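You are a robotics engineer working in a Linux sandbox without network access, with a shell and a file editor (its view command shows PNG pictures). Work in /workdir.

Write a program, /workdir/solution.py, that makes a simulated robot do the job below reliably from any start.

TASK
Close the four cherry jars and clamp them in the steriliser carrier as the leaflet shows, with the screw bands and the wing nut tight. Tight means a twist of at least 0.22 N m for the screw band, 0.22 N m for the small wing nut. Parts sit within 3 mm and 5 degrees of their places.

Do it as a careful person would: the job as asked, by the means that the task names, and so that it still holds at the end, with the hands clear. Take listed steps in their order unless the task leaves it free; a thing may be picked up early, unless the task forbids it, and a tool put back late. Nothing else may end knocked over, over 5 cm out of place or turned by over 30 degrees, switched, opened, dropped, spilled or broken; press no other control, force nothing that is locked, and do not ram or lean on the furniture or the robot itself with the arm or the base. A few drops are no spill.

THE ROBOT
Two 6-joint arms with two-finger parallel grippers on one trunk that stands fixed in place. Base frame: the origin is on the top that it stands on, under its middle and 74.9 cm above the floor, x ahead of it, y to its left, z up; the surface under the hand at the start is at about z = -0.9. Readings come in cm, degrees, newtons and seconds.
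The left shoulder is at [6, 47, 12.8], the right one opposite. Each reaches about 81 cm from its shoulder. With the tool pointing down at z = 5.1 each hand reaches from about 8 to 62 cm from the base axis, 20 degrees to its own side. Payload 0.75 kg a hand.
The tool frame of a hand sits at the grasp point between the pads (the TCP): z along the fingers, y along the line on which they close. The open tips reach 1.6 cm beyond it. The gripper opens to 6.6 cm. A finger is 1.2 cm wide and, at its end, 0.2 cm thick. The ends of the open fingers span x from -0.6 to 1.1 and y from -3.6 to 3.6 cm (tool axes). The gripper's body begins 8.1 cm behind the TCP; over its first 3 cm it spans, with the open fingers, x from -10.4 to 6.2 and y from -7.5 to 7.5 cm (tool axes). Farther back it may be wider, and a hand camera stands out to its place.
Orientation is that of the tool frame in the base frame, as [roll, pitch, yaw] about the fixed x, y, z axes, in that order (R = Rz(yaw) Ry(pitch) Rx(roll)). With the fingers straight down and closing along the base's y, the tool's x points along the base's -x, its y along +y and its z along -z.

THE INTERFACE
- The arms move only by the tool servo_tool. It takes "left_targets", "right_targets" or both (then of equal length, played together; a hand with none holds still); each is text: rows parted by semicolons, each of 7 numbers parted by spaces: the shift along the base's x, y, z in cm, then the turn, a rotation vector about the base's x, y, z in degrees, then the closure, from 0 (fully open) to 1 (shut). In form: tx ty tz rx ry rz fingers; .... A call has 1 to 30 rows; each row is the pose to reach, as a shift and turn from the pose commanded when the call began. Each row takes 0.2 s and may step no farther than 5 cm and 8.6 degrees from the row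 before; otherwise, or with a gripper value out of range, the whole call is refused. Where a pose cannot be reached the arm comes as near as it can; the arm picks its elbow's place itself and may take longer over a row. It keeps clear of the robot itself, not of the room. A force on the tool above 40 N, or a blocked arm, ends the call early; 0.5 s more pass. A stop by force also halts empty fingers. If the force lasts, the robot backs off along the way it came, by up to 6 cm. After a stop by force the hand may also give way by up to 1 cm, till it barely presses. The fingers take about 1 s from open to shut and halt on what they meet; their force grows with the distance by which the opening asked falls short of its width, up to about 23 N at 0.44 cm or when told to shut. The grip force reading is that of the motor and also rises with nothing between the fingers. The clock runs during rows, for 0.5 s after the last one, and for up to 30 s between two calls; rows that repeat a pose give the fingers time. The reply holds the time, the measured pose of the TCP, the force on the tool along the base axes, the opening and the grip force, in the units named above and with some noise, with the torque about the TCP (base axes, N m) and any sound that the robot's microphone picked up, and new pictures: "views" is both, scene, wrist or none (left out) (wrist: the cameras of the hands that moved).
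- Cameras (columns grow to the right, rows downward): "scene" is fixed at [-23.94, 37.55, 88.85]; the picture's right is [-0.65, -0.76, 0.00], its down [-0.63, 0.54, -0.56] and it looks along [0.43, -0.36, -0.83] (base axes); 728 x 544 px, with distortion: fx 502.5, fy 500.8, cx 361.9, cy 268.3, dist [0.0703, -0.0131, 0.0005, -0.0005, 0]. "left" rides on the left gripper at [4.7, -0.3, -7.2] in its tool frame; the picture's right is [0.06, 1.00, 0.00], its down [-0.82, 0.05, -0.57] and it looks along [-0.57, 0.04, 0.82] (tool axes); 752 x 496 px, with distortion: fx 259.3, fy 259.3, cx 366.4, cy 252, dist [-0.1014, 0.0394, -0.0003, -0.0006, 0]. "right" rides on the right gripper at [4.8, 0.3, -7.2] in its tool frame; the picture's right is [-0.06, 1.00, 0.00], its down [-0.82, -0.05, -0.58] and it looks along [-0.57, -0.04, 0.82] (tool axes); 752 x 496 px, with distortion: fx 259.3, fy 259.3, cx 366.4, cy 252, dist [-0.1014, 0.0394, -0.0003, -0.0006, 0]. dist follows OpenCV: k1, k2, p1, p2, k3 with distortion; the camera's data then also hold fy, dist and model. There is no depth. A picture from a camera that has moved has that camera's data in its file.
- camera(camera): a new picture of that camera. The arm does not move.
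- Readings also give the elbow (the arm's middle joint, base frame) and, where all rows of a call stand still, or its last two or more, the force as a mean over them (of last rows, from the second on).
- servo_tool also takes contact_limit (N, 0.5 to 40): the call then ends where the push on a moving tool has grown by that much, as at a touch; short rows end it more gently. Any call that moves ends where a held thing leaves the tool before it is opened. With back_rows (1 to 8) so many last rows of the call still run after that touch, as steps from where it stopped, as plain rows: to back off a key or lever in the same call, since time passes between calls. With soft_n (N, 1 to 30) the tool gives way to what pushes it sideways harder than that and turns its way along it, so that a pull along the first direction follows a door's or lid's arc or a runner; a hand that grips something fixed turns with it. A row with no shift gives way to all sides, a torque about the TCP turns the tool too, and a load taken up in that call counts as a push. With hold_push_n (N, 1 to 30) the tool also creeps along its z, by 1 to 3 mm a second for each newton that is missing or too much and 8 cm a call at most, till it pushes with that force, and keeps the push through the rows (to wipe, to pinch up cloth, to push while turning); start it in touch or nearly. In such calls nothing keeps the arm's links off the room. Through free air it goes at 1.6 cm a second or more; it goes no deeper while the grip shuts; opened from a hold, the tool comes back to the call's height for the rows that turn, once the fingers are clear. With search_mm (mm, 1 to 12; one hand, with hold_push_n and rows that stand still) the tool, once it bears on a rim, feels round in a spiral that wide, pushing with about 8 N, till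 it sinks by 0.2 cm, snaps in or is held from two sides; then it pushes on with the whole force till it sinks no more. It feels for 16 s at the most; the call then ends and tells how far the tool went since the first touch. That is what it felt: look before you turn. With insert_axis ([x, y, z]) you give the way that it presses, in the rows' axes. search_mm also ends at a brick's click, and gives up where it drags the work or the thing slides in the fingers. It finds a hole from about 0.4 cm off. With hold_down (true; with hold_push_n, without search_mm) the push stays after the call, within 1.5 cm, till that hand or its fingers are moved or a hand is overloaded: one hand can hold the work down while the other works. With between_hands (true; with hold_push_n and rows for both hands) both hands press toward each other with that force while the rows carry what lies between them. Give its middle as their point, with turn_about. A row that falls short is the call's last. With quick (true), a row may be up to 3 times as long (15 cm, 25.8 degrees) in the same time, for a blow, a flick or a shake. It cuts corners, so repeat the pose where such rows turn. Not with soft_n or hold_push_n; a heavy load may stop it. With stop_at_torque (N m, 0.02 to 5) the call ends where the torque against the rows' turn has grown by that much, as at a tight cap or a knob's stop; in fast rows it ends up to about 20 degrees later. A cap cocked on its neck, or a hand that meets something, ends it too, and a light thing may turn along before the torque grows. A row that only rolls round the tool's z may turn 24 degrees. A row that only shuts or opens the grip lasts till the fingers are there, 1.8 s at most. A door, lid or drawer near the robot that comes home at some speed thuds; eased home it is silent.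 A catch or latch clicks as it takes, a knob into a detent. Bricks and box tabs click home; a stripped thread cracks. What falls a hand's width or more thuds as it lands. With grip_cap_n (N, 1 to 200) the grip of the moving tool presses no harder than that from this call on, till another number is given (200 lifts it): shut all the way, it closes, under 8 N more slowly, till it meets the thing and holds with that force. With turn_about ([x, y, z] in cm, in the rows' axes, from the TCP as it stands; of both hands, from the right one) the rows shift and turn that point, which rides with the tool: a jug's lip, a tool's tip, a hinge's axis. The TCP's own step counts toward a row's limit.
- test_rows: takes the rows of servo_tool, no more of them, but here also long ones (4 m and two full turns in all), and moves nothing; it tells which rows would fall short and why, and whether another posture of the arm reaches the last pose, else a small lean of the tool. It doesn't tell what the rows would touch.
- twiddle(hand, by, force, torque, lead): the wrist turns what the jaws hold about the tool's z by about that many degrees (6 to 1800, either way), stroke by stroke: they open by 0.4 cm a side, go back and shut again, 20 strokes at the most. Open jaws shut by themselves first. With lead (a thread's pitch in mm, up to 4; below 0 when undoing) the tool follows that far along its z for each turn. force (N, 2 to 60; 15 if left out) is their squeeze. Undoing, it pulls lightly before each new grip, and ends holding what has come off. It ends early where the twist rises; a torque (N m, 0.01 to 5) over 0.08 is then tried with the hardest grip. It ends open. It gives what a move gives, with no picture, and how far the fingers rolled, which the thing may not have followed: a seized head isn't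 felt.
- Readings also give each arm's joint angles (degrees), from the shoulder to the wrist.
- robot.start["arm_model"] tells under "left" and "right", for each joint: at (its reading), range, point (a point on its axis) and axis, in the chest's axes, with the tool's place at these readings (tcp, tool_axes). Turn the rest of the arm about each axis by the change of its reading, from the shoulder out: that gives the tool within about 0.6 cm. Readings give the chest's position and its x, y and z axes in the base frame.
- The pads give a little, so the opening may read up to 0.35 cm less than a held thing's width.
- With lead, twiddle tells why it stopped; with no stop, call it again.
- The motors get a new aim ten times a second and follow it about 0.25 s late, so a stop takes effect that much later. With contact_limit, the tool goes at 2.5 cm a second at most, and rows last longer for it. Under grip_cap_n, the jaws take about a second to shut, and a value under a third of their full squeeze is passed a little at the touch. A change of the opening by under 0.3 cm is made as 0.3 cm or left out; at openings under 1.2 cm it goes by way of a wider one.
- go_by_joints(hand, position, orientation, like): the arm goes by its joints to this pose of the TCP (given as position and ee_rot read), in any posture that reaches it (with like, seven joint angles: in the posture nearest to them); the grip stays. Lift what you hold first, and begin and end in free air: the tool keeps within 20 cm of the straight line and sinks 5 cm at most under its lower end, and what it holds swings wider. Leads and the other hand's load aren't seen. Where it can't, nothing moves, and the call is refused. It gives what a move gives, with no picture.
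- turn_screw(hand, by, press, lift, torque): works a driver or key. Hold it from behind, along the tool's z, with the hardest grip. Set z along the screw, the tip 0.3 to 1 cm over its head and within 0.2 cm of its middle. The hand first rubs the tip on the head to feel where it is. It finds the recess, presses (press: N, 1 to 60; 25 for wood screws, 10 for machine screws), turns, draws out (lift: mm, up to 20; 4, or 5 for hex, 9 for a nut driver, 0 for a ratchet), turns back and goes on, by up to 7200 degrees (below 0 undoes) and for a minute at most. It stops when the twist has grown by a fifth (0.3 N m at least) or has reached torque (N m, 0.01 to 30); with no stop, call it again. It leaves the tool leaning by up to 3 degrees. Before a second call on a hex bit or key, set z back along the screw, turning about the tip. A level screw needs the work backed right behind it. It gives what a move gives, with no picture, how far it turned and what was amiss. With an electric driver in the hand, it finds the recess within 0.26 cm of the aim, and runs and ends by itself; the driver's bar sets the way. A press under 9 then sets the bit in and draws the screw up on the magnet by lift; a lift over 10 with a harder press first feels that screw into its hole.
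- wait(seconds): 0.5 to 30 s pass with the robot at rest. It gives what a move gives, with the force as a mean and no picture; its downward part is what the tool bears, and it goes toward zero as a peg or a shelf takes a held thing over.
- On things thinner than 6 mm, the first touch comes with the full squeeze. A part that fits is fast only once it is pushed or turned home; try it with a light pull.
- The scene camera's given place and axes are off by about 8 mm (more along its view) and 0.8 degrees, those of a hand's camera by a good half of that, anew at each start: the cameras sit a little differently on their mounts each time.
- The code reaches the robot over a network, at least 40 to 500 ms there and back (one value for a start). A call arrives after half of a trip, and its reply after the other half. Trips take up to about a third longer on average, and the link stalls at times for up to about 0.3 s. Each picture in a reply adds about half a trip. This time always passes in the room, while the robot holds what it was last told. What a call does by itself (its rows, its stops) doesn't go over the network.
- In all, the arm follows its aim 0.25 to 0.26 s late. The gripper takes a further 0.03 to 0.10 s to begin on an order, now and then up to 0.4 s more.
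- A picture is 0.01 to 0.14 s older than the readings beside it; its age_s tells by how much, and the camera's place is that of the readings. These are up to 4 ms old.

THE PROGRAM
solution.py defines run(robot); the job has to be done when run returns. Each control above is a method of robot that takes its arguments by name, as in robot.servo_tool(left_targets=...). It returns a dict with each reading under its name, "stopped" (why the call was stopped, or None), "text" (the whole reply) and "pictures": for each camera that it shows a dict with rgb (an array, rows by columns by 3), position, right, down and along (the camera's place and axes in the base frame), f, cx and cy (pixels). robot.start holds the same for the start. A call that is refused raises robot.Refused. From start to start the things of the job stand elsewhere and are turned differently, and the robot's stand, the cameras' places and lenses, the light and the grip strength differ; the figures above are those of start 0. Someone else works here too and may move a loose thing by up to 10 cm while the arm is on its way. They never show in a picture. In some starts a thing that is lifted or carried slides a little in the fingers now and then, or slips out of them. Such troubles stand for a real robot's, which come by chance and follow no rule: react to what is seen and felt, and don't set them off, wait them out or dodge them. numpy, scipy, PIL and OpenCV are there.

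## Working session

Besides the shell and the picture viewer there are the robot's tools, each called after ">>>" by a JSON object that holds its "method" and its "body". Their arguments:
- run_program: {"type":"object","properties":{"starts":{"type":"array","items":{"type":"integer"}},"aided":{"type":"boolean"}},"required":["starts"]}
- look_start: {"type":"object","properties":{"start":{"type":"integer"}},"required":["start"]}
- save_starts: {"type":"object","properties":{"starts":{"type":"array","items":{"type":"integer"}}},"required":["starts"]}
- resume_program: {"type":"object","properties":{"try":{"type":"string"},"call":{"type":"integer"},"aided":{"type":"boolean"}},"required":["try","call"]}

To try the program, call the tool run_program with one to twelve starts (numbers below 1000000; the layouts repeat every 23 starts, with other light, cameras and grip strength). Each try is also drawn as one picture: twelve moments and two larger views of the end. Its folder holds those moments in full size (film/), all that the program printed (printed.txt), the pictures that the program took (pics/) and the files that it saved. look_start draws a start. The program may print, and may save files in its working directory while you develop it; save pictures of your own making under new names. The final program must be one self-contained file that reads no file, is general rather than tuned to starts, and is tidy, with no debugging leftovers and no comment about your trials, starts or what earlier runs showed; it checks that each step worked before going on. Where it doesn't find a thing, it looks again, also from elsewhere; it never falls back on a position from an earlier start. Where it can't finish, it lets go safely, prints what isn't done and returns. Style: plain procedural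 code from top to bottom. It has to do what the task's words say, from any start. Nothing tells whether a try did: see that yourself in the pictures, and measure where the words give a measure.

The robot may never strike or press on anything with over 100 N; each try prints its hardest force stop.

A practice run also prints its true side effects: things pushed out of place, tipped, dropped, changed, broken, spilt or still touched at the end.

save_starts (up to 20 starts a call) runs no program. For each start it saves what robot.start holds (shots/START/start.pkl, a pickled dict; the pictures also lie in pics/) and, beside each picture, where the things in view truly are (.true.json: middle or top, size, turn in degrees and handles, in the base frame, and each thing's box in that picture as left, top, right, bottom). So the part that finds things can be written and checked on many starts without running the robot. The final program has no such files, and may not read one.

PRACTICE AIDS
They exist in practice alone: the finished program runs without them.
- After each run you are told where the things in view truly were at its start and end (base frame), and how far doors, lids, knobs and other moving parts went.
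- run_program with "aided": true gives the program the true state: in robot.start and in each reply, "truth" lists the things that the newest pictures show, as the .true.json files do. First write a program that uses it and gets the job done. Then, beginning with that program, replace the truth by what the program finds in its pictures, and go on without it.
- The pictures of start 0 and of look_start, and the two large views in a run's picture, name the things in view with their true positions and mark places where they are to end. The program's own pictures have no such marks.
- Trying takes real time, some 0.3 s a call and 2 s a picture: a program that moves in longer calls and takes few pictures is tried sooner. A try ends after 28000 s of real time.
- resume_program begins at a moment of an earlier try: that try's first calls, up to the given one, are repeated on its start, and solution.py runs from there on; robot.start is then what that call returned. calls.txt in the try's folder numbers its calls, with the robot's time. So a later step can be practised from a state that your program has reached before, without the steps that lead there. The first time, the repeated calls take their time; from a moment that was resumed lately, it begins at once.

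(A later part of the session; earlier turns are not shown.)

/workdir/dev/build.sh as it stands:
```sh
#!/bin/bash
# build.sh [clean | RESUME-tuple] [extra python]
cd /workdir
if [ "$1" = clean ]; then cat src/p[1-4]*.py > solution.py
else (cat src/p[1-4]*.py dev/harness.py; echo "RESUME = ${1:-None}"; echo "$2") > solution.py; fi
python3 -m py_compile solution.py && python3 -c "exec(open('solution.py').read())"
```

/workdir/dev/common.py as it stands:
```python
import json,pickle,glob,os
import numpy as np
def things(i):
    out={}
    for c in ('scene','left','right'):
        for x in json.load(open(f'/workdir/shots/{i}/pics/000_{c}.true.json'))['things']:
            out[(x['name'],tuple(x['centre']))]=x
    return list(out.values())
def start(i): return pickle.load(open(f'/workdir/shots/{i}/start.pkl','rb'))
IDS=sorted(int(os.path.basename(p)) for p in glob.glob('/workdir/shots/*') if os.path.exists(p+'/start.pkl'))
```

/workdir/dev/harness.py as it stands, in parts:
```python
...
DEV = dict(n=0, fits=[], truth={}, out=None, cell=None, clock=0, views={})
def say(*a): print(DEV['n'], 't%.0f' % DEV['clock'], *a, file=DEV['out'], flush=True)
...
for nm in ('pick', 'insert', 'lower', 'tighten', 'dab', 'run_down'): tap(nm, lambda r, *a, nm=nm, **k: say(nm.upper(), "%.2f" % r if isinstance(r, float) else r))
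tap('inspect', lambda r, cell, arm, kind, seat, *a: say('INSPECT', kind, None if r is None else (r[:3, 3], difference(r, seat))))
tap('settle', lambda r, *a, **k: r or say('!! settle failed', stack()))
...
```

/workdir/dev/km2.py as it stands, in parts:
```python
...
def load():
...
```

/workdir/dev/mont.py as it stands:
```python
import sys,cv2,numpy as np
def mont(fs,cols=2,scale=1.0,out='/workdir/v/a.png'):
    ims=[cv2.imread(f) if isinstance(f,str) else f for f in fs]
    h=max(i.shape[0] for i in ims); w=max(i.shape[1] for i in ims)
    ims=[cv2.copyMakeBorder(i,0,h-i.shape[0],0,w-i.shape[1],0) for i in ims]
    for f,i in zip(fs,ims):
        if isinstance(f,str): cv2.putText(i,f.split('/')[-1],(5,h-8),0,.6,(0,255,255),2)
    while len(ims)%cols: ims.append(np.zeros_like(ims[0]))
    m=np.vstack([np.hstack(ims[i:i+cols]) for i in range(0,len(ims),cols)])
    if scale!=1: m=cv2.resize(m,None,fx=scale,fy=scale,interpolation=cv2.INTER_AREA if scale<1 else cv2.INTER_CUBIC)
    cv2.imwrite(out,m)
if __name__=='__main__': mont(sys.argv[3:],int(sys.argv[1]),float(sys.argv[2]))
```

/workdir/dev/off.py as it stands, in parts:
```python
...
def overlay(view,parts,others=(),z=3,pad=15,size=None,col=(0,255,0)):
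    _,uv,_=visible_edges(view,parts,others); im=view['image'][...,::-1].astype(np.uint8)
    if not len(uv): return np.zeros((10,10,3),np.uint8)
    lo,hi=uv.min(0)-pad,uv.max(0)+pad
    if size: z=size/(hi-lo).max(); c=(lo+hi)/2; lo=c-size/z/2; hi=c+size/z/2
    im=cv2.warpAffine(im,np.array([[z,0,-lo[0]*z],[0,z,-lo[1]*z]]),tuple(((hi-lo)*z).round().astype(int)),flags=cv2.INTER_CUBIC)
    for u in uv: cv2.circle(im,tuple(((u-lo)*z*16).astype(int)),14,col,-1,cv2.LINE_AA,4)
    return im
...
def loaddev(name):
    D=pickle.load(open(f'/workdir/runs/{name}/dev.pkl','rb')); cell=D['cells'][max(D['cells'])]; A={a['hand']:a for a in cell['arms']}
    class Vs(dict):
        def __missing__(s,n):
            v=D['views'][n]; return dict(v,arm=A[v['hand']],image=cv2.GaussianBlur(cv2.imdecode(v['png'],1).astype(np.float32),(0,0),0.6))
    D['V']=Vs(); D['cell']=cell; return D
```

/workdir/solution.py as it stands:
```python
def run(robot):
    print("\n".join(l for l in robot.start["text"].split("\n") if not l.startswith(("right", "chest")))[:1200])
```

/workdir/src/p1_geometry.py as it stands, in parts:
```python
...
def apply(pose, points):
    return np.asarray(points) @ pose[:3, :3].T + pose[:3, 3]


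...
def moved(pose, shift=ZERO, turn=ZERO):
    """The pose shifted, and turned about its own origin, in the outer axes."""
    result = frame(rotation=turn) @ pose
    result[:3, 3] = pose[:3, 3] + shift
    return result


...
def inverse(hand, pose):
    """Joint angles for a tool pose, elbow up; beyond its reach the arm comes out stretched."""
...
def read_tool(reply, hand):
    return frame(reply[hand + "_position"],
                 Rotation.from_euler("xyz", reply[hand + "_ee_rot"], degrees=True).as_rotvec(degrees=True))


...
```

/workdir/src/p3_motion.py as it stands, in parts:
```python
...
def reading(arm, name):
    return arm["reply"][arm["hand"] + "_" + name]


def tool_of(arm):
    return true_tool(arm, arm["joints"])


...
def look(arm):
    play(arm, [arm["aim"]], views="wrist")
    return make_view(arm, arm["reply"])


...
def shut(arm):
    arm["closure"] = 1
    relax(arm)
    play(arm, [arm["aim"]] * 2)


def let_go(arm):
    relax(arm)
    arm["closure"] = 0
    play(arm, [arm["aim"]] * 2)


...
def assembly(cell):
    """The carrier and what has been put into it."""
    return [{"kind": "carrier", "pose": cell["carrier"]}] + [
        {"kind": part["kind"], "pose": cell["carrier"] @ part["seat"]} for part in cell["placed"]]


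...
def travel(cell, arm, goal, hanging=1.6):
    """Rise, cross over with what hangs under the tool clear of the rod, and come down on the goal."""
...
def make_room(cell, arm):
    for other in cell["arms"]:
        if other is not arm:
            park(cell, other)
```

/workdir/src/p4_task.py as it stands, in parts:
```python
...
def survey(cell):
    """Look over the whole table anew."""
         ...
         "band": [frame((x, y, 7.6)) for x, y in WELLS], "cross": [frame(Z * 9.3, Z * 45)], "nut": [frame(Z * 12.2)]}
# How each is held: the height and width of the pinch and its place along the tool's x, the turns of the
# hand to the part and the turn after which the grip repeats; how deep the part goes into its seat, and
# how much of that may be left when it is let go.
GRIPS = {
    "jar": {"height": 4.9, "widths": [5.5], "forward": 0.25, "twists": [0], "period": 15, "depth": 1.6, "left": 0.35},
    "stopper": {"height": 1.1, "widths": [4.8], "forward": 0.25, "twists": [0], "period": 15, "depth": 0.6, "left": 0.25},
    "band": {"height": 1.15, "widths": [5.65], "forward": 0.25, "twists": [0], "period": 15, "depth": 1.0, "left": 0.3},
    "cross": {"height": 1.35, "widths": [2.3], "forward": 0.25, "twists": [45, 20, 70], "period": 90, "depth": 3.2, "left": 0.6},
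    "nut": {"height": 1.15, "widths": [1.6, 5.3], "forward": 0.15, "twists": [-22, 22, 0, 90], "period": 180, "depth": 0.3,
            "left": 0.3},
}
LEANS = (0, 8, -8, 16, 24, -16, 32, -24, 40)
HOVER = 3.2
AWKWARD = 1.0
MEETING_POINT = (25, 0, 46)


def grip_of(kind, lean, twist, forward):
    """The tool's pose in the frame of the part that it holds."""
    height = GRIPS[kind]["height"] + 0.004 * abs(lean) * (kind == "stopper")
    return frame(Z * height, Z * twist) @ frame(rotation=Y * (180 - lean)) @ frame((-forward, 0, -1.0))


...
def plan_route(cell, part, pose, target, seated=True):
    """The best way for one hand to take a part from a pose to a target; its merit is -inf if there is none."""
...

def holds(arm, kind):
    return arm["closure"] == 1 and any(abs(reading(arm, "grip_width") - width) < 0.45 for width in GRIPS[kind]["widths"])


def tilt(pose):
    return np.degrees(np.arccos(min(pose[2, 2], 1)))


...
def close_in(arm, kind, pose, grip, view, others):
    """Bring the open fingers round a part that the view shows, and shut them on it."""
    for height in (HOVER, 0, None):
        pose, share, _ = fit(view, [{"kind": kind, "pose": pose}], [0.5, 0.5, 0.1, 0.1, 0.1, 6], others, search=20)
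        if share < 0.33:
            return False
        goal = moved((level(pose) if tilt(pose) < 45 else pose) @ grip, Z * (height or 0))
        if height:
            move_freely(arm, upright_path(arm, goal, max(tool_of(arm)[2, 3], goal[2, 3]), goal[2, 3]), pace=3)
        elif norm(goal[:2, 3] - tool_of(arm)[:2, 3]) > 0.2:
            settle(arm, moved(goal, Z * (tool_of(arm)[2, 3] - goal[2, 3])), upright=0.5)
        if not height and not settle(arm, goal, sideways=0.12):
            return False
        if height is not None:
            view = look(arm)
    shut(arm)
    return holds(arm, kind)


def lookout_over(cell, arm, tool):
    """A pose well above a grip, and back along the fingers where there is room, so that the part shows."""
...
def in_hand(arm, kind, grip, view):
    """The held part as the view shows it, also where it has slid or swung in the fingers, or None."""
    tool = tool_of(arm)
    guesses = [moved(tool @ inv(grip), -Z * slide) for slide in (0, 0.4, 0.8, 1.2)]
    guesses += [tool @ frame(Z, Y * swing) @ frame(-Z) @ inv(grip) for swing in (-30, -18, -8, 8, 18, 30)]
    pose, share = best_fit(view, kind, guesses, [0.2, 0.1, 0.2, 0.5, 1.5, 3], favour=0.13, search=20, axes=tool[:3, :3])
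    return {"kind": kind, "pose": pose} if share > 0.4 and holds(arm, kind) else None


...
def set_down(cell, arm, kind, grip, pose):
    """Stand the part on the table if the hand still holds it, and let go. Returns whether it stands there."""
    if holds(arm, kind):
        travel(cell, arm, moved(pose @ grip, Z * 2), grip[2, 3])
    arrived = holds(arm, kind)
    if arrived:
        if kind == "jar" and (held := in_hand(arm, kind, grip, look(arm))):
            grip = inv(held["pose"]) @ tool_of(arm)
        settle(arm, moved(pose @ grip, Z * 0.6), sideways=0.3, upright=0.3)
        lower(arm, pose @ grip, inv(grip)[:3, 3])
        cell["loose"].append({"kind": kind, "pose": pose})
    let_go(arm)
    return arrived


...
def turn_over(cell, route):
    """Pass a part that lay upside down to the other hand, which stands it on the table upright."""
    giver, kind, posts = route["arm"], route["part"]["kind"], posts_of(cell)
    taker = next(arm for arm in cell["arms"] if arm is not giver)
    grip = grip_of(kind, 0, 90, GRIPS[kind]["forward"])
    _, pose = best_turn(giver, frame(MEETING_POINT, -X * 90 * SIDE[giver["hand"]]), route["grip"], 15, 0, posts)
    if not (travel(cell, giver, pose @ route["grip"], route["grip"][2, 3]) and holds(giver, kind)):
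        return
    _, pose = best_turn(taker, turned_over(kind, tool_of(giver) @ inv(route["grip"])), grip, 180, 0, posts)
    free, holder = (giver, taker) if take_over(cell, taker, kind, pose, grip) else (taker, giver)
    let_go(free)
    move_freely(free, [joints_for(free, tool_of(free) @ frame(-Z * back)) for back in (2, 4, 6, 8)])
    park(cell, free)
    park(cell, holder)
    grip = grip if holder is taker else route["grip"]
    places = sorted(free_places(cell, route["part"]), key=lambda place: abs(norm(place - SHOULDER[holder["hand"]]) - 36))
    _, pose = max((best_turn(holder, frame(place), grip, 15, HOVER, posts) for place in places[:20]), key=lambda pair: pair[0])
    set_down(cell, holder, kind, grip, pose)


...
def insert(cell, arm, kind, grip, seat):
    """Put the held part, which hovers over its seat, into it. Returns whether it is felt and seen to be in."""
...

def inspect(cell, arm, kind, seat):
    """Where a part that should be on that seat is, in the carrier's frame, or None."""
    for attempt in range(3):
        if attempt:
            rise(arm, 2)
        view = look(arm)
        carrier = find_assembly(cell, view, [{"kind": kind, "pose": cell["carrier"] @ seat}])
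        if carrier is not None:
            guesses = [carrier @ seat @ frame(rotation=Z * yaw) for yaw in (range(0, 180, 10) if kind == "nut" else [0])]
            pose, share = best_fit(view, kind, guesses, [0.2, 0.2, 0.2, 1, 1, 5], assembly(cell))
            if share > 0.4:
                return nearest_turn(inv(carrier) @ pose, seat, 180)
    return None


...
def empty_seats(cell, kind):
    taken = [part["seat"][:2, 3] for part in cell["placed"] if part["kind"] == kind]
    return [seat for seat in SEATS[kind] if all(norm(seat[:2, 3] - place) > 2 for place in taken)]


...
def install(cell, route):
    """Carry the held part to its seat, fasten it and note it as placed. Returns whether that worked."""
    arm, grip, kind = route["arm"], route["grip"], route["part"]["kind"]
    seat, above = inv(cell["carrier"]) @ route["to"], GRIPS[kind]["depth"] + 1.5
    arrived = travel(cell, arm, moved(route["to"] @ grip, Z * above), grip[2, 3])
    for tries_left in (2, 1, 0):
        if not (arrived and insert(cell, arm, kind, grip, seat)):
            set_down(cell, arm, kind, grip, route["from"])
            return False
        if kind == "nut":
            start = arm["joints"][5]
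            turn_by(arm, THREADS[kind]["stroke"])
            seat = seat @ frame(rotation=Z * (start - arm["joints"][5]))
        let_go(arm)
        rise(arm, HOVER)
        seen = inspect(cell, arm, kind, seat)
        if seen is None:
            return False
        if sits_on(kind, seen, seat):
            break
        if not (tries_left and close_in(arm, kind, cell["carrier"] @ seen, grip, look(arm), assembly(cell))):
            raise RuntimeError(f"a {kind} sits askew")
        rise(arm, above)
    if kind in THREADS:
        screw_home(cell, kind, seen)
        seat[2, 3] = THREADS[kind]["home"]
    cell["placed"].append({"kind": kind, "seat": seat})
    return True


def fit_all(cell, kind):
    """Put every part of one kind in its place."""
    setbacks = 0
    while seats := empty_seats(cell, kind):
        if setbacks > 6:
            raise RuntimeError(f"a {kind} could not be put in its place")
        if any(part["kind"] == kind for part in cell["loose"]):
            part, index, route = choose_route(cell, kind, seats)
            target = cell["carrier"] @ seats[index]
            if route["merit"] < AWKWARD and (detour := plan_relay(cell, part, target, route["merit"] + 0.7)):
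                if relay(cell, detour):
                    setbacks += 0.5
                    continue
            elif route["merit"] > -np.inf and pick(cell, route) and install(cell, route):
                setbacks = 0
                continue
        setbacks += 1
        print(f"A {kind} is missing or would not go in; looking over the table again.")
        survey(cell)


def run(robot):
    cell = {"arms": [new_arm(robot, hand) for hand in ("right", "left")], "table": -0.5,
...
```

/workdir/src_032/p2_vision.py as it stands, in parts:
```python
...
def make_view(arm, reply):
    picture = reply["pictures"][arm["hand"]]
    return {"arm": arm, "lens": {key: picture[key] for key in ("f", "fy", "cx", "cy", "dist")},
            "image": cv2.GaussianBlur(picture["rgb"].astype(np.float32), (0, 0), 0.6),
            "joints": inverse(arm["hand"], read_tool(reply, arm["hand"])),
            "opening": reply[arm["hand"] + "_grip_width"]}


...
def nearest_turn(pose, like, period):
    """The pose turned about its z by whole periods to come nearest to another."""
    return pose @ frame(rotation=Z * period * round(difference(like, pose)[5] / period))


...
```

```bash
cd /workdir && python3 - <<'E'
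p='src/p4_task.py'; s=open(p).read()
def sub(a,b,n=1):
    global s
    assert s.count(a)==n,(a,s.count(a)); s=s.replace(a,b)
a=s.index('# How each is held'); b=s.index('LEANS =')
s=s[:a]+'''# How each is held: the height and width of the pinch and its place along the tool's x, the turns of the
# hand to the part and the turn after which the grip repeats; how far the part can slide in the fingers,
# how deep it goes into its seat, and how much of that may be left when it is let go.
GRIPS = {
    "jar": {"height": 4.9, "widths": [5.5], "forward": 0.25, "twists": [0], "period": 15,
            "slide": 2.7, "depth": 1.6, "left": 0.35},
    "stopper": {"height": 1.1, "widths": [4.8], "forward": 0.25, "twists": [0], "period": 15,
                "slide": 1.5, "depth": 0.6, "left": 0.25},
    "band": {"height": 1.15, "widths": [5.65], "forward": 0.25, "twists": [0], "period": 15,
             "slide": 1.5, "depth": 1.0, "left": 0.3},
    "cross": {"height": 1.35, "widths": [2.3], "forward": 0.25, "twists": [45, 20, 70], "period": 90,
              "slide": 1.5, "depth": 3.2, "left": 0.6},
    "nut": {"height": 1.15, "widths": [1.6, 5.3], "forward": 0.15, "twists": [-22, 22, 0, 90], "period": 180,
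            "slide": 1.5, "depth": 0.3, "left": 0.3},
}
'''+s[b:]
sub('''def holds(arm, kind):
    return arm["closure"] == 1 and any(abs(reading(arm, "grip_width") - width) < 0.45 for width in GRIPS[kind]["widths"])
''','''def grasp(arm, kind):
    """Shut the fingers on a part; open them again if their width isn't the part's."""
    shut(arm)
    if all(abs(reading(arm, "grip_width") - width) > 0.45 for width in GRIPS[kind]["widths"]):
        let_go(arm)
    return holds(arm)


def holds(arm):
    return arm["closure"] == 1 and reading(arm, "grip_width") > 0.25
''')
sub('''    shut(arm)
    return holds(arm, kind)
''','''    return grasp(arm, kind)
''',2)
sub('''        shut(arm)
        if not holds(arm, kind):
            let_go(arm)
            continue
''','''        if not grasp(arm, kind):
            continue
''')
s=s.replace('holds(arm, kind)','holds(arm)').replace('holds(giver, kind)','holds(giver)')
sub('for slide in (0, 0.4, 0.8, 1.2)]','for slide in np.arange(0, GRIPS[kind]["slide"], 0.4)]')
sub('moved(pose @ grip, Z * 2), grip[2, 3])','moved(pose @ grip, Z * (GRIPS[kind]["slide"] + 0.5)), grip[2, 3])')
sub('GRIPS[kind]["depth"] + 1.5\n','GRIPS[kind]["depth"] + GRIPS[kind]["slide"]\n')
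sub('''def inspect(cell, arm, kind, seat):
    """Where a part that should be on that seat is, in the carrier's frame, or None."""''','''def inspect(cell, arm, kind, seat, least_share=0.4):
    """Where the part on that seat is, in the carrier's frame, or None."""''')
sub('''            if share > 0.4:
                return nearest_turn(inv(carrier)''','''            if share > least_share:
                return nearest_turn(inv(carrier)''')
sub('''def fit_all(cell, kind):
''','''def search_seats(cell, kind):
    """Look whether a part that isn't on the table has fallen onto a seat; if so, take it up and install it."""
    for seat in empty_seats(cell, kind):
        route = plan_route(cell, {"kind": kind}, cell["carrier"] @ seat, cell["carrier"] @ seat)
        if route["merit"] == -np.inf:
            continue
        arm, grip = route["arm"], route["grip"]
        make_room(cell, arm)
        travel(cell, arm, moved(route["to"] @ grip, Z * (HOVER + GRIPS[kind]["depth"])))
        seen = inspect(cell, arm, kind, inv(cell["carrier"]) @ route["to"], least_share=0.63)
        if seen is not None and close_in(arm, kind, cell["carrier"] @ seen, grip, look(arm), assembly(cell)):
            install(cell, route)


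def fit_all(cell, kind):
''')
sub('''looking over the table again.")
        survey(cell)
''','''looking over the table again.")
        survey(cell)
        if sum(part["kind"] == kind for part in cell["loose"]) < len(seats):
            search_seats(cell, kind)
''')
open(p,'w').write(s)
E
grep -n 'holds(\|grasp(' src/p4_task.py; grep -h 'left the tool' runs/0[23]*/trace.txt | grep -o ' w [0-9.]* ' | sort | uniq -c
cd dev; cat > t53.py <<'E'
from off import *
import json
for f in ('p3_motion','p4_task'): exec(open(f'/workdir/src/{f}.py').read())
D=loaddev('035_start48'); arm=D['cell']['arms'][1]; cell=D['cell']; print([p['seat'][:2,3] for p in cell['placed']],[(cell['carrier']@p['seat'])[:2,3] for p in cell['placed']])
pic=json.load(open('/workdir/runs/034_start48/pics/132_left.json')); pic['rgb']=cv2.imread('/workdir/runs/034_start48/pics/132_left.png')[...,::-1]
arm['reply']=r=dict(left_position=[26.38,8.83,9.8],left_ee_rot=[-178.6,8.8,122.8],left_grip_width=4.9,pictures=dict(left=pic)); arm['joints']=inverse('left',read_tool(r,'left')); arm['closure']=1
v=make_view(arm,r); g=grip_of('jar',8,0,.25); h=in_hand(arm,'jar',g,v); print((tool_of(arm)@inv(g))[:3,3],h['pose'][:3,3],tilt(h['pose']),apply(h['pose'],3.6*Z),cell['table'])
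mont([overlay(v,[h],size=400)],1,1)
E
python3 t53.py
```

```text
202:def grasp(arm, kind):
207:    return holds(arm)
210:def holds(arm):
242:    return grasp(arm, kind)
300:    return {"kind": kind, "pose": pose} if share > 0.4 and holds(arm) else None
338:    if holds(arm):
340:    arrived = holds(arm)
363:    return grasp(arm, kind)
372:    if not (travel(cell, giver, pose @ route["grip"], route["grip"][2, 3]) and holds(giver)):
409:        if dab(arm, goal, foot, depth, hang, offsets) and holds(arm):
518:        if not grasp(arm, kind):
     10  w 0.0 
[array([-4.2, -4.2]), array([ 4.2, -4.2]), array([-4.2,  4.2]), array([4.2, 4.2])] [array([26.94,  0.66]), array([35.33,  1.13]), array([26.47,  9.05]), array([34.86,  9.52])]
[26.35  8.79  3.6 ] [26.07  9.17  1.53] 1.0896782647873724 [26.06  9.24  5.13] -0.9581183922575026
```

View /workdir/v/a.png

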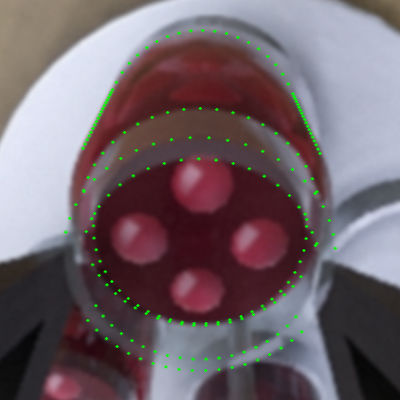

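```bash
cd /workdir && cat > dev/x_seat.py <<'E'
real_install, real_close_in = install, close_in
GRIPS["jar"]["widths"] = [5.5, 4.9]
def once(key):
    if key in DEV: return False
    DEV[key] = 1; say("!! STAGE", key); return True
def count(kind): return sum(p["kind"] == kind for p in DEV["cell"]["placed"])
def close_in(arm, kind, pose, grip, view, others):
    if kind == "jar" and count(kind) in (0, 2) and once("neck%d" % count(kind)): grip = moved(grip, Z * 2.1)
    return real_close_in(arm, kind, pose, grip, view, others)
def install(cell, route):
    arm, grip, kind = route["arm"], route["grip"], route["part"]["kind"]
    if count(kind) == min(1, len(SEATS[kind]) - 1) and once("forget" + kind):
        travel(cell, arm, moved(route["to"] @ grip, Z * (GRIPS[kind]["depth"] + 1.5)), grip[2, 3])
        insert(cell, arm, kind, grip, inv(cell["carrier"]) @ route["to"]); let_go(arm); return False
    if count(kind) == 3 and kind != "jar" and once("drop" + kind):
        travel(cell, arm, moved(route["to"] @ grip, Z * (GRIPS[kind]["depth"] + 1.5)), grip[2, 3])
        let_go(arm); return False
    return real_install(cell, route)
E
dev/build.sh None "$(cat dev/x_seat.py)" && cd dev && OMP_NUM_THREADS=1 python3 smoke.py 3 0.0 | tail -3
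```

```text
A nut is tight at 0.43 N m.
Done: the jars are closed and clamped.
843 calls 1097.2000000000153
```

>>> {"method": "run_program", "body": {"starts": [48,39,41,36], "aided": true}}

```text
start 48: the program ran to its end; ended at 301 s after 159 calls; force stops 0; side effects: none; picture: runs/040_start48/film.png
truly, at the start (base frame, cm): small cherry jar middle [10.0, 2.8, 2.7], turned 47.0 degrees; glass stopper middle [35.1, -32.0, 0.1], turned 61.0 degrees; small cherry jar middle [31.4, 42.1, 2.7], turned -173.0 degrees; glass stopper middle [3.2, -17.0, 0.1], turned -136.0 degrees; small cherry jar middle [48.8, 5.1, 2.7], turned 122.0 degrees; glass stopper middle [59.3, 7.7, 0.1], turned -61.0 degrees; small cherry jar middle [20.8, 21.0, 2.7], turned -24.0 degrees; glass stopper middle [53.4, -26.0, 0.1], turned 175.0 degrees; hold-down cross middle [53.8, 26.4, 0.2], turned 95.0 degrees; screw band middle [26.9, -21.7, -0.1], turned 75.0 degrees; screw band middle [16.0, -27.3, -0.1], turned -124.0 degrees; screw band middle [39.2, -10.6, -0.1], turned -157.0 degrees; screw band middle [43.5, -25.4, -0.1], turned 164.0 degrees; small wing nut middle [38.7, 23.3, 0.0], turned 136.0 degrees; steriliser carrier middle [31.0, 5.1, 5.4], turned -87.0 degrees; leaflet middle [75.1, 17.7, 12.4], turned -85.0 degrees
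truly, at the end (base frame, cm): small cherry jar middle [10.0, 2.8, 2.7], turned 47.0 degrees; glass stopper middle [35.1, -32.0, 0.1], turned 61.0 degrees; small cherry jar middle [27.0, 0.7, 3.5], turned 102.0 degrees; glass stopper middle [3.2, -17.0, 0.1], turned -136.0 degrees; small cherry jar middle [48.8, 5.1, 2.7], turned 122.0 degrees; glass stopper middle [59.3, 7.7, 0.1], turned -61.0 degrees; small cherry jar middle [35.4, 1.2, 3.5], turned 39.0 degrees; glass stopper middle [53.4, -26.0, 0.1], turned 175.0 degrees; hold-down cross middle [53.8, 26.4, 0.2], turned 95.0 degrees; screw band middle [26.9, -21.7, -0.1], turned 75.0 degrees; screw band middle [16.0, -27.3, -0.1], turned -124.0 degrees; screw band middle [39.2, -10.6, -0.1], turned -157.0 degrees; screw band middle [43.5, -25.4, -0.1], turned 164.0 degrees; small wing nut middle [38.7, 23.3, 0.0], turned 136.0 degrees; steriliser carrier middle [31.0, 5.1, 5.4], turned -87.0 degrees; leaflet middle [75.1, 17.7, 12.4], turned -85.0 degrees
A jar is missing or would not go in; looking over the table again.
A jar is missing or would not go in; looking over the table again.
all(cell, kind)
    ~~~~~~~^^^^^^^^^^^^
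  File "solution.py", line 1328, in fit_all
    search_seats(cell, kind)
    ~~~~~~~~~~~~^^^^^^^^^^^^
  File "solution.py", line 1303, in search_seats
    seen = inspect(cell, arm, kind, inv(cell["carrier"]) @ route["to"], least_share=0.63)
  File "solution.py", line 1371, in g
    t = time.process_time(); r = f(*a, **k); DEV['dt'] = time.process_time() - t; after(r, *a, **k); return r
                                                                                  ~~~~~^^^^^^^^^^^^
TypeError: <lambda>() got an unexpected keyword argument 'least_share'

start 39: the program ran to its end; ended at 246 s after 126 calls; force stops 0; side effects: none; picture: runs/040_start39/film.png
truly, at the start (base frame, cm): small cherry jar middle [23.6, 15.2, 3.1], turned -86.0 degrees; glass stopper middle [21.5, -39.9, 0.5], turned -1.0 degrees; small cherry jar middle [6.7, 8.9, 3.1], turned 39.0 degrees; glass stopper middle [32.1, -20.2, 0.5], turned 130.0 degrees; small cherry jar middle [53.1, 21.0, 3.1], turned -16.0 degrees; glass stopper middle [23.6, -21.4, 0.5], turned 168.0 degrees; small cherry jar middle [22.7, 24.7, 3.1], turned -150.0 degrees; glass stopper middle [31.3, -31.0, 0.5], turned 38.0 degrees; hold-down cross middle [36.4, 19.7, 0.6], turned 85.0 degrees; screw band middle [12.0, -28.3, 0.3], turned -153.0 degrees; screw band middle [11.4, -12.5, 0.3], turned -81.0 degrees; screw band middle [45.6, -10.1, 0.3], turned -114.0 degrees; screw band middle [51.1, -22.8, 0.3], turned -104.0 degrees; small wing nut middle [14.0, 20.3, 0.4], turned 72.0 degrees; steriliser carrier middle [28.4, -3.2, 5.8], turned -94.0 degrees; leaflet middle [72.2, 4.6, 12.8], turned -89.0 degrees
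truly, at the end (base frame, cm): small cherry jar middle [32.9, 0.8, 3.9], turned -30.0 degrees; glass stopper middle [21.5, -39.9, 0.5], turned -1.0 degrees; small cherry jar middle [6.7, 8.9, 3.1], turned 39.0 degrees; glass stopper middle [32.1, -20.2, 0.5], turned 130.0 degrees; small cherry jar middle [24.5, 1.1, 3.9], turned -50.0 degrees; glass stopper middle [23.6, -21.4, 0.5], turned 168.0 degrees; small cherry jar middle [22.7, 24.7, 3.1], turned -150.0 degrees; glass stopper middle [31.3, -31.0, 0.5], turned 38.0 degrees; hold-down cross middle [36.4, 19.7, 0.6], turned 85.0 degrees; screw band middle [12.0, -28.3, 0.3], turned -153.0 degrees; screw band middle [11.4, -12.5, 0.3], turned -81.0 degrees; screw band middle [45.6, -10.1, 0.3], turned -114.0 degrees; screw band middle [51.1, -22.8, 0.3], turned -104.0 degrees; small wing nut middle [14.0, 20.3, 0.4], turned 72.0 degrees; steriliser carrier middle [28.4, -3.2, 5.8], turned -94.0 degrees
A jar is missing or would not go in; looking over the table again.
all(cell, kind)
    ~~~~~~~^^^^^^^^^^^^
  File "solution.py", line 1328, in fit_all
    search_seats(cell, kind)
    ~~~~~~~~~~~~^^^^^^^^^^^^
  File "solution.py", line 1303, in search_seats
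    seen = inspect(cell, arm, kind, inv(cell["carrier"]) @ route["to"], least_share=0.63)
  File "solution.py", line 1371, in g
    t = time.process_time(); r = f(*a, **k); DEV['dt'] = time.process_time() - t; after(r, *a, **k); return r
                                                                                  ~~~~~^^^^^^^^^^^^
TypeError: <lambda>() got an unexpected keyword argument 'least_share'

start 41: the program ran to its end; ended at 226 s after 119 calls; force stops 0; side effects: none; picture: runs/040_start41/film.png
truly, at the start (base frame, cm): small cherry jar middle [32.3, 21.2, 3.2], turned -171.0 degrees; glass stopper middle [10.9, -2.4, 0.5], turned -101.0 degrees; small cherry jar middle [9.4, 12.7, 3.2], turned 117.0 degrees; glass stopper middle [36.4, -17.3, 0.5], turned 119.0 degrees; small cherry jar middle [36.8, 50.5, 3.2], turned 142.0 degrees; glass stopper middle [54.4, 15.6, 0.5], turned -144.0 degrees; small cherry jar middle [18.2, 34.7, 3.2], turned 23.0 degrees; glass stopper middle [54.7, -20.9, 0.5], turned -176.0 degrees; hold-down cross middle [49.5, 37.1, 0.7], turned -91.0 degrees; screw band middle [26.8, -23.2, 0.4], turned 90.0 degrees; screw band middle [28.7, -37.5, 0.4], turned -74.0 degrees; screw band middle [13.8, -17.2, 0.4], turned -7.0 degrees; screw band middle [47.0, -13.0, 0.4], turned -2.0 degrees; small wing nut middle [23.5, 49.8, 0.5], turned 71.0 degrees; steriliser carrier middle [31.6, 4.5, 5.9], turned -91.0 degrees; leaflet middle [73.5, 6.6, 12.9], turned -91.0 degrees
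truly, at the end (base frame, cm): small cherry jar middle [32.3, 21.2, 3.2], turned -171.0 degrees; glass stopper middle [10.9, -2.4, 0.5], turned -101.0 degrees; small cherry jar middle [9.4, 12.7, 3.2], turned 117.0 degrees; glass stopper middle [36.4, -17.3, 0.5], turned 119.0 degrees; small cherry jar middle [27.5, 8.7, 4.0], turned 66.0 degrees; glass stopper middle [54.4, 15.6, 0.5], turned -144.0 degrees; small cherry jar middle [27.3, 0.3, 4.0], turned -23.0 degrees; glass stopper middle [54.7, -20.9, 0.5], turned -176.0 degrees; hold-down cross middle [49.5, 37.1, 0.7], turned -91.0 degrees; screw band middle [26.8, -23.2, 0.4], turned 90.0 degrees; screw band middle [28.7, -37.5, 0.4], turned -74.0 degrees; screw band middle [13.8, -17.2, 0.4], turned -7.0 degrees; screw band middle [47.0, -13.0, 0.4], turned -2.0 degrees; small wing nut middle [23.5, 49.8, 0.5], turned 71.0 degrees; steriliser carrier middle [31.6, 4.5, 5.9], turned -91.0 degrees
A jar is missing or would not go in; looking over the table again.
all(cell, kind)
    ~~~~~~~^^^^^^^^^^^^
  File "solution.py", line 1328, in fit_all
    search_seats(cell, kind)
    ~~~~~~~~~~~~^^^^^^^^^^^^
  File "solution.py", line 1303, in search_seats
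    seen = inspect(cell, arm, kind, inv(cell["carrier"]) @ route["to"], least_share=0.63)
  File "solution.py", line 1371, in g
    t = time.process_time(); r = f(*a, **k); DEV['dt'] = time.process_time() - t; after(r, *a, **k); return r
                                                                                  ~~~~~^^^^^^^^^^^^
TypeError: <lambda>() got an unexpected keyword argument 'least_share'

start 36: the program ran to its end; ended at 266 s after 132 calls; force stops 0; side effects: none; picture: runs/040_start36/film.png
truly, at the start (base frame, cm): small cherry jar middle [49.5, 0.4, 2.8], turned 106.0 degrees; glass stopper middle [43.7, -18.8, 0.1], turned -171.0 degrees; small cherry jar middle [28.7, 48.1, 2.8], turned 86.0 degrees; glass stopper middle [34.4, -13.1, 0.1], turned -64.0 degrees; small cherry jar middle [25.9, 16.7, 2.8], turned 3.0 degrees; glass stopper middle [51.8, -29.9, 0.1], turned 140.0 degrees; small cherry jar middle [4.9, 27.8, 2.8], turned 178.0 degrees; glass stopper middle [32.6, -24.0, 0.1], turned -80.0 degrees; hold-down cross middle [40.7, 25.8, 0.3], turned -94.0 degrees; screw band middle [23.1, -31.6, 0.0], turned -113.0 degrees; screw band middle [41.1, -35.3, 0.0], turned 83.0 degrees; screw band middle [7.5, -17.3, 0.0], turned -166.0 degrees; screw band middle [24.4, -17.1, 0.0], turned 108.0 degrees; small wing nut middle [18.1, 19.4, 0.1], turned -109.0 degrees; steriliser carrier middle [29.0, 2.0, 5.4], turned -84.0 degrees; leaflet middle [68.1, 15.7, 12.4], turned -82.0 degrees
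truly, at the end (base frame, cm): small cherry jar middle [49.5, 0.4, 2.8], turned 106.0 degrees; glass stopper middle [43.7, -18.8, 0.1], turned -171.0 degrees; small cherry jar middle [25.3, -2.6, 3.6], turned 3.0 degrees; glass stopper middle [34.4, -13.1, 0.1], turned -64.0 degrees; small cherry jar middle [24.4, 5.6, 3.6], turned -5.0 degrees; glass stopper middle [51.8, -29.9, 0.1], turned 140.0 degrees; small cherry jar middle [4.9, 27.8, 2.8], turned 178.0 degrees; glass stopper middle [32.6, -24.0, 0.1], turned -80.0 degrees; hold-down cross middle [40.7, 25.8, 0.3], turned -94.0 degrees; screw band middle [23.1, -31.6, 0.0], turned -113.0 degrees; screw band middle [41.1, -35.3, 0.0], turned 83.0 degrees; screw band middle [7.5, -17.3, 0.0], turned -166.0 degrees; screw band middle [24.4, -17.1, 0.0], turned 108.0 degrees; small wing nut middle [18.1, 19.4, 0.1], turned -109.0 degrees; steriliser carrier middle [29.0, 2.0, 5.4], turned -84.0 degrees; leaflet middle [68.1, 15.7, 12.4], turned -82.0 degrees
A jar is missing or would not go in; looking over the table again.
all(cell, kind)
    ~~~~~~~^^^^^^^^^^^^
  File "solution.py", line 1328, in fit_all
    search_seats(cell, kind)
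    ~~~~~~~~~~~~^^^^^^^^^^^^
  File "solution.py", line 1303, in search_seats
    seen = inspect(cell, arm, kind, inv(cell["carrier"]) @ route["to"], least_share=0.63)
  File "solution.py", line 1371, in g
    t = time.process_time(); r = f(*a, **k); DEV['dt'] = time.process_time() - t; after(r, *a, **k); return r
                                                                                  ~~~~~^^^^^^^^^^^^
TypeError: <lambda>() got an unexpected keyword argument 'least_share'
```

```bash
cd /workdir && sed -i "s/tap('inspect', lambda r, cell, arm, kind, seat, \*a:/tap('inspect', lambda r, cell, arm, kind, seat, *a, **k:/" dev/harness.py && grep -c 'seat, \*a, \*\*k' dev/harness.py && dev/build.sh None "$(cat dev/x_seat.py)"; python3 dev/sm.py 040
```

```text
1
040_start36 33 |Jl0 STAGE neck0@52|Jl0 STAGE forgetjar@80 survey CRASH
040_start39 24 |Jl0 STAGE neck0@52|Jl0 STAGE forgetjar@86 survey CRASH
040_start41 33 |Jl0 STAGE neck0@52|Jl0 STAGE forgetjar@83 survey CRASH
040_start48 32 |Jl0 STAGE neck0@52 nopick@56 survey|Jl0|Jl0 STAGE forgetjar@116 survey CRASH
```

>>> {"method": "run_program", "body": {"starts": [48,39,41,36], "aided": true}}

```text
start 48: the program ran to its end; ended at 2132 s after 1351 calls; force stops 0; side effects: none; picture: runs/041_start48/film.png
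truly, at the start (base frame, cm): small cherry jar middle [10.0, 2.8, 2.7], turned 47.0 degrees; glass stopper middle [35.1, -32.0, 0.1], turned 61.0 degrees; small cherry jar middle [31.4, 42.1, 2.7], turned -173.0 degrees; glass stopper middle [3.2, -17.0, 0.1], turned -136.0 degrees; small cherry jar middle [48.8, 5.1, 2.7], turned 122.0 degrees; glass stopper middle [59.3, 7.7, 0.1], turned -61.0 degrees; small cherry jar middle [20.8, 21.0, 2.7], turned -24.0 degrees; glass stopper middle [53.4, -26.0, 0.1], turned 175.0 degrees; hold-down cross middle [53.8, 26.4, 0.2], turned 95.0 degrees; screw band middle [26.9, -21.7, -0.1], turned 75.0 degrees; screw band middle [16.0, -27.3, -0.1], turned -124.0 degrees; screw band middle [39.2, -10.6, -0.1], turned -157.0 degrees; screw band middle [43.5, -25.4, -0.1], turned 164.0 degrees; small wing nut middle [38.7, 23.3, 0.0], turned 136.0 degrees; steriliser carrier middle [31.0, 5.1, 5.4], turned -87.0 degrees; leaflet middle [75.1, 17.7, 12.4], turned -85.0 degrees
truly, at the end (base frame, cm): small cherry jar middle [34.8, 9.7, 3.5], turned 35.0 degrees; glass stopper middle [26.3, 9.1, 7.5], turned 115.0 degrees; small cherry jar middle [26.9, 0.6, 3.5], turned 83.0 degrees; glass stopper middle [27.0, 0.5, 7.5], turned 149.0 degrees; small cherry jar middle [26.4, 9.1, 3.5], turned 85.0 degrees; glass stopper middle [34.8, 9.6, 7.5], turned -151.0 degrees; small cherry jar middle [35.3, 1.2, 3.5], turned 13.0 degrees; glass stopper middle [35.2, 1.1, 7.5], turned -140.0 degrees; hold-down cross middle [31.0, 5.1, 9.5], turned 49.0 degrees; screw band middle [26.4, 9.1, 7.0], turned -72.0 degrees; screw band middle [26.9, 0.6, 7.0], turned 20.0 degrees; screw band middle [35.3, 1.2, 7.0], turned 61.0 degrees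; screw band middle [34.8, 9.7, 7.0], turned -12.0 degrees; small wing nut middle [30.9, 5.1, 12.3], turned -131.0 degrees
A jar is missing or would not go in; looking over the table again.
The left arm halted: stopped in row 5 (left hand): the held thing left the tool; the commanded pose is now the measured one
A jar is missing or would not go in; looking over the table again.
A stopper is missing or would not go in; looking over the table again.
A stopper is missing or would not go in; looking over the table again.
A band is tight at 0.35 N m.
A band is missing or would not go in; looking over the table again.
A band is tight at 0.34 N m.
A band is tight at 0.35 N m.
A band is missing or would not go in; looking over the table again.
A band is tight at 0.34 N m.
The left arm halted: stopped in row 5 (left hand): the held thing left the tool; the commanded pose is now the measured one
A cross is missing or would not go in; looking over the table again.
A nut is missing or would not go in; looking over the table again.
A nut is missing or would not go in; looking over the table again.
A nut is missing or would not go in; looking over the table again.
A nut is missing or would not go in; looking over the table again.
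A nut is missing or would not go in; looking over the table again.
A nut is missing or would not go in; looking over the table again.
A nut is missing or would not go in; looking over the table again.
Not done, as a nut could not be put in its place. Still to be fitted: 1 x nut

start 39: the program ran to its end; ended at 2484 s after 1527 calls; force stops 0; side effects: none; picture: runs/041_start39/film.png
truly, at the start (base frame, cm): small cherry jar middle [23.6, 15.2, 3.1], turned -86.0 degrees; glass stopper middle [21.5, -39.9, 0.5], turned -1.0 degrees; small cherry jar middle [6.7, 8.9, 3.1], turned 39.0 degrees; glass stopper middle [32.1, -20.2, 0.5], turned 130.0 degrees; small cherry jar middle [53.1, 21.0, 3.1], turned -16.0 degrees; glass stopper middle [23.6, -21.4, 0.5], turned 168.0 degrees; small cherry jar middle [22.7, 24.7, 3.1], turned -150.0 degrees; glass stopper middle [31.3, -31.0, 0.5], turned 38.0 degrees; hold-down cross middle [36.4, 19.7, 0.6], turned 85.0 degrees; screw band middle [12.0, -28.3, 0.3], turned -153.0 degrees; screw band middle [11.4, -12.5, 0.3], turned -81.0 degrees; screw band middle [45.6, -10.1, 0.3], turned -114.0 degrees; screw band middle [51.1, -22.8, 0.3], turned -104.0 degrees; small wing nut middle [14.0, 20.3, 0.4], turned 72.0 degrees; steriliser carrier middle [28.4, -3.2, 5.8], turned -94.0 degrees; leaflet middle [72.2, 4.6, 12.8], turned -89.0 degrees
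truly, at the end (base frame, cm): small cherry jar middle [24.4, 1.3, 3.9], turned -129.0 degrees; glass stopper middle [32.7, 0.7, 7.9], turned -2.0 degrees; small cherry jar middle [32.2, -7.8, 3.9], turned -47.0 degrees; glass stopper middle [24.4, 1.4, 7.9], turned 129.0 degrees; small cherry jar middle [32.7, 0.6, 3.9], turned -18.0 degrees; glass stopper middle [23.8, -7.3, 7.9], turned 142.0 degrees; small cherry jar middle [23.8, -7.2, 3.9], turned -83.0 degrees; glass stopper middle [32.3, -7.8, 7.9], turned 48.0 degrees; hold-down cross middle [28.3, -3.2, 9.9], turned 41.0 degrees; screw band middle [32.2, -7.8, 7.4], turned -13.0 degrees; screw band middle [23.8, -7.2, 7.4], turned 56.0 degrees; screw band middle [24.4, 1.3, 7.4], turned 60.0 degrees; screw band middle [32.7, 0.6, 7.4], turned 69.0 degrees; small wing nut middle [28.3, -3.2, 12.7], turned -110.0 degrees
A jar is missing or would not go in; looking over the table again.
A stopper is missing or would not go in; looking over the table again.
A stopper is missing or would not go in; looking over the table again.
A band is tight at 0.37 N m.
A band is missing or would not go in; looking over the table again.
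A band is tight at 0.36 N m.
A band is tight at 0.34 N m.
A band is missing or would not go in; looking over the table again.
A band is missing or would not go in; looking over the table again.
A band is tight at 0.34 N m.
A cross is missing or would not go in; looking over the table again.
A nut is missing or would not go in; looking over the table again.
A nut is missing or would not go in; looking over the table again.
A nut is missing or would not go in; looking over the table again.
A nut is missing or would not go in; looking over the table again.
A nut is missing or would not go in; looking over the table again.
A nut is missing or would not go in; looking over the table again.
A nut is missing or would not go in; looking over the table again.
Not done, as a nut could not be put in its place. Still to be fitted: 1 x nut

start 41: the program ran to its end; ended at 1719 s after 1117 calls; force stops 0; side effects: none; picture: runs/041_start41/film.png
truly, at the start (base frame, cm): small cherry jar middle [32.3, 21.2, 3.2], turned -171.0 degrees; glass stopper middle [10.9, -2.4, 0.5], turned -101.0 degrees; small cherry jar middle [9.4, 12.7, 3.2], turned 117.0 degrees; glass stopper middle [36.4, -17.3, 0.5], turned 119.0 degrees; small cherry jar middle [36.8, 50.5, 3.2], turned 142.0 degrees; glass stopper middle [54.4, 15.6, 0.5], turned -144.0 degrees; small cherry jar middle [18.2, 34.7, 3.2], turned 23.0 degrees; glass stopper middle [54.7, -20.9, 0.5], turned -176.0 degrees; hold-down cross middle [49.5, 37.1, 0.7], turned -91.0 degrees; screw band middle [26.8, -23.2, 0.4], turned 90.0 degrees; screw band middle [28.7, -37.5, 0.4], turned -74.0 degrees; screw band middle [13.8, -17.2, 0.4], turned -7.0 degrees; screw band middle [47.0, -13.0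, 0.4], turned -2.0 degrees; small wing nut middle [23.5, 49.8, 0.5], turned 71.0 degrees; steriliser carrier middle [31.6, 4.5, 5.9], turned -91.0 degrees; leaflet middle [73.5, 6.6, 12.9], turned -91.0 degrees
truly, at the end (base frame, cm): small cherry jar middle [35.8, 8.6, 4.0], turned -126.0 degrees; glass stopper middle [35.8, 8.6, 7.9], turned -58.0 degrees; small cherry jar middle [27.4, 8.9, 4.0], turned 83.0 degrees; glass stopper middle [35.5, 0.3, 7.9], turned 136.0 degrees; small cherry jar middle [27.3, 0.5, 4.0], turned 5.0 degrees; glass stopper middle [27.5, 8.9, 7.9], turned 134.0 degrees; small cherry jar middle [35.6, 0.3, 4.0], turned 39.0 degrees; glass stopper middle [27.3, 0.4, 7.9], turned 178.0 degrees; hold-down cross middle [49.5, 37.1, 0.7], turned -91.0 degrees; screw band middle [35.6, 0.3, 7.4], turned -48.0 degrees; screw band middle [27.3, 0.5, 7.4], turned 110.0 degrees; screw band middle [36.5, 8.4, 8.1], turned -42.0 degrees; screw band middle [27.4, 8.9, 7.4], turned -174.0 degrees; small wing nut middle [23.5, 49.8, 0.5], turned 71.0 degrees
A jar is missing or would not go in; looking over the table again.
A stopper is missing or would not go in; looking over the table again.
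A stopper is missing or would not go in; looking over the table again.
A band is tight at 0.35 N m.
A band is missing or would not go in; looking over the table again.
A band is tight at 0.37 N m.
A band is tight at 0.35 N m.
A band is missing or would not go in; looking over the table again.
A band is missing or would not go in; looking over the table again.
A band is missing or would not go in; looking over the table again.
A band is missing or would not go in; looking over the table again.
A band is missing or would not go in; looking over the table again.
A band is missing or would not go in; looking over the table again.
A band is missing or would not go in; looking over the table again.
Not done, as a band could not be put in its place. Still to be fitted: 1 x band, 1 x cross, 1 x nut

start 36: the program ran to its end; ended at 2250 s after 1326 calls; force stops 0; side effects: none; picture: runs/041_start36/film.png
truly, at the start (base frame, cm): small cherry jar middle [49.5, 0.4, 2.8], turned 106.0 degrees; glass stopper middle [43.7, -18.8, 0.1], turned -171.0 degrees; small cherry jar middle [28.7, 48.1, 2.8], turned 86.0 degrees; glass stopper middle [34.4, -13.1, 0.1], turned -64.0 degrees; small cherry jar middle [25.9, 16.7, 2.8], turned 3.0 degrees; glass stopper middle [51.8, -29.9, 0.1], turned 140.0 degrees; small cherry jar middle [4.9, 27.8, 2.8], turned 178.0 degrees; glass stopper middle [32.6, -24.0, 0.1], turned -80.0 degrees; hold-down cross middle [40.7, 25.8, 0.3], turned -94.0 degrees; screw band middle [23.1, -31.6, 0.0], turned -113.0 degrees; screw band middle [41.1, -35.3, 0.0], turned 83.0 degrees; screw band middle [7.5, -17.3, 0.0], turned -166.0 degrees; screw band middle [24.4, -17.1, 0.0], turned 108.0 degrees; small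 wing nut middle [18.1, 19.4, 0.1], turned -109.0 degrees; steriliser carrier middle [29.0, 2.0, 5.4], turned -84.0 degrees; leaflet middle [68.1, 15.7, 12.4], turned -82.0 degrees
truly, at the end (base frame, cm): small cherry jar middle [33.6, -1.8, 3.6], turned 140.0 degrees; glass stopper middle [24.3, 5.8, 7.5], turned -128.0 degrees; small cherry jar middle [24.3, 5.7, 3.6], turned -6.0 degrees; glass stopper middle [33.6, -1.8, 7.5], turned -62.0 degrees; small cherry jar middle [25.3, -2.7, 3.6], turned -68.0 degrees; glass stopper middle [32.9, 6.7, 7.5], turned 175.0 degrees; small cherry jar middle [32.9, 6.6, 3.6], turned -118.0 degrees; glass stopper middle [25.2, -2.7, 7.5], turned -99.0 degrees; hold-down cross middle [29.1, 1.9, 9.6], turned -129.0 degrees; screw band middle [33.6, -1.8, 7.0], turned -25.0 degrees; screw band middle [32.9, 6.6, 7.0], turned -99.0 degrees; screw band middle [24.3, 5.7, 7.0], turned -23.0 degrees; screw band middle [25.3, -2.7, 7.0], turned -110.0 degrees; small wing nut middle [29.0, 2.0, 12.3], turned 50.0 degrees
A jar is missing or would not go in; looking over the table again.
A stopper is missing or would not go in; looking over the table again.
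A stopper is missing or would not go in; looking over the table again.
A band is tight at 0.36 N m.
A band is missing or would not go in; looking over the table again.
A band is tight at 0.34 N m.
A band is tight at 0.37 N m.
A band is missing or would not go in; looking over the table again.
A band is tight at 0.35 N m.
A cross is missing or would not go in; looking over the table again.
A nut is missing or would not go in; looking over the table again.
A nut is missing or would not go in; looking over the table again.
A nut is missing or would not go in; looking over the table again.
A nut is missing or would not go in; looking over the table again.
A nut is missing or would not go in; looking over the table again.
A nut is missing or would not go in; looking over the table again.
A nut is missing or would not go in; looking over the table again.
Not done, as a nut could not be put in its place. Still to be fitted: 1 x nut
```

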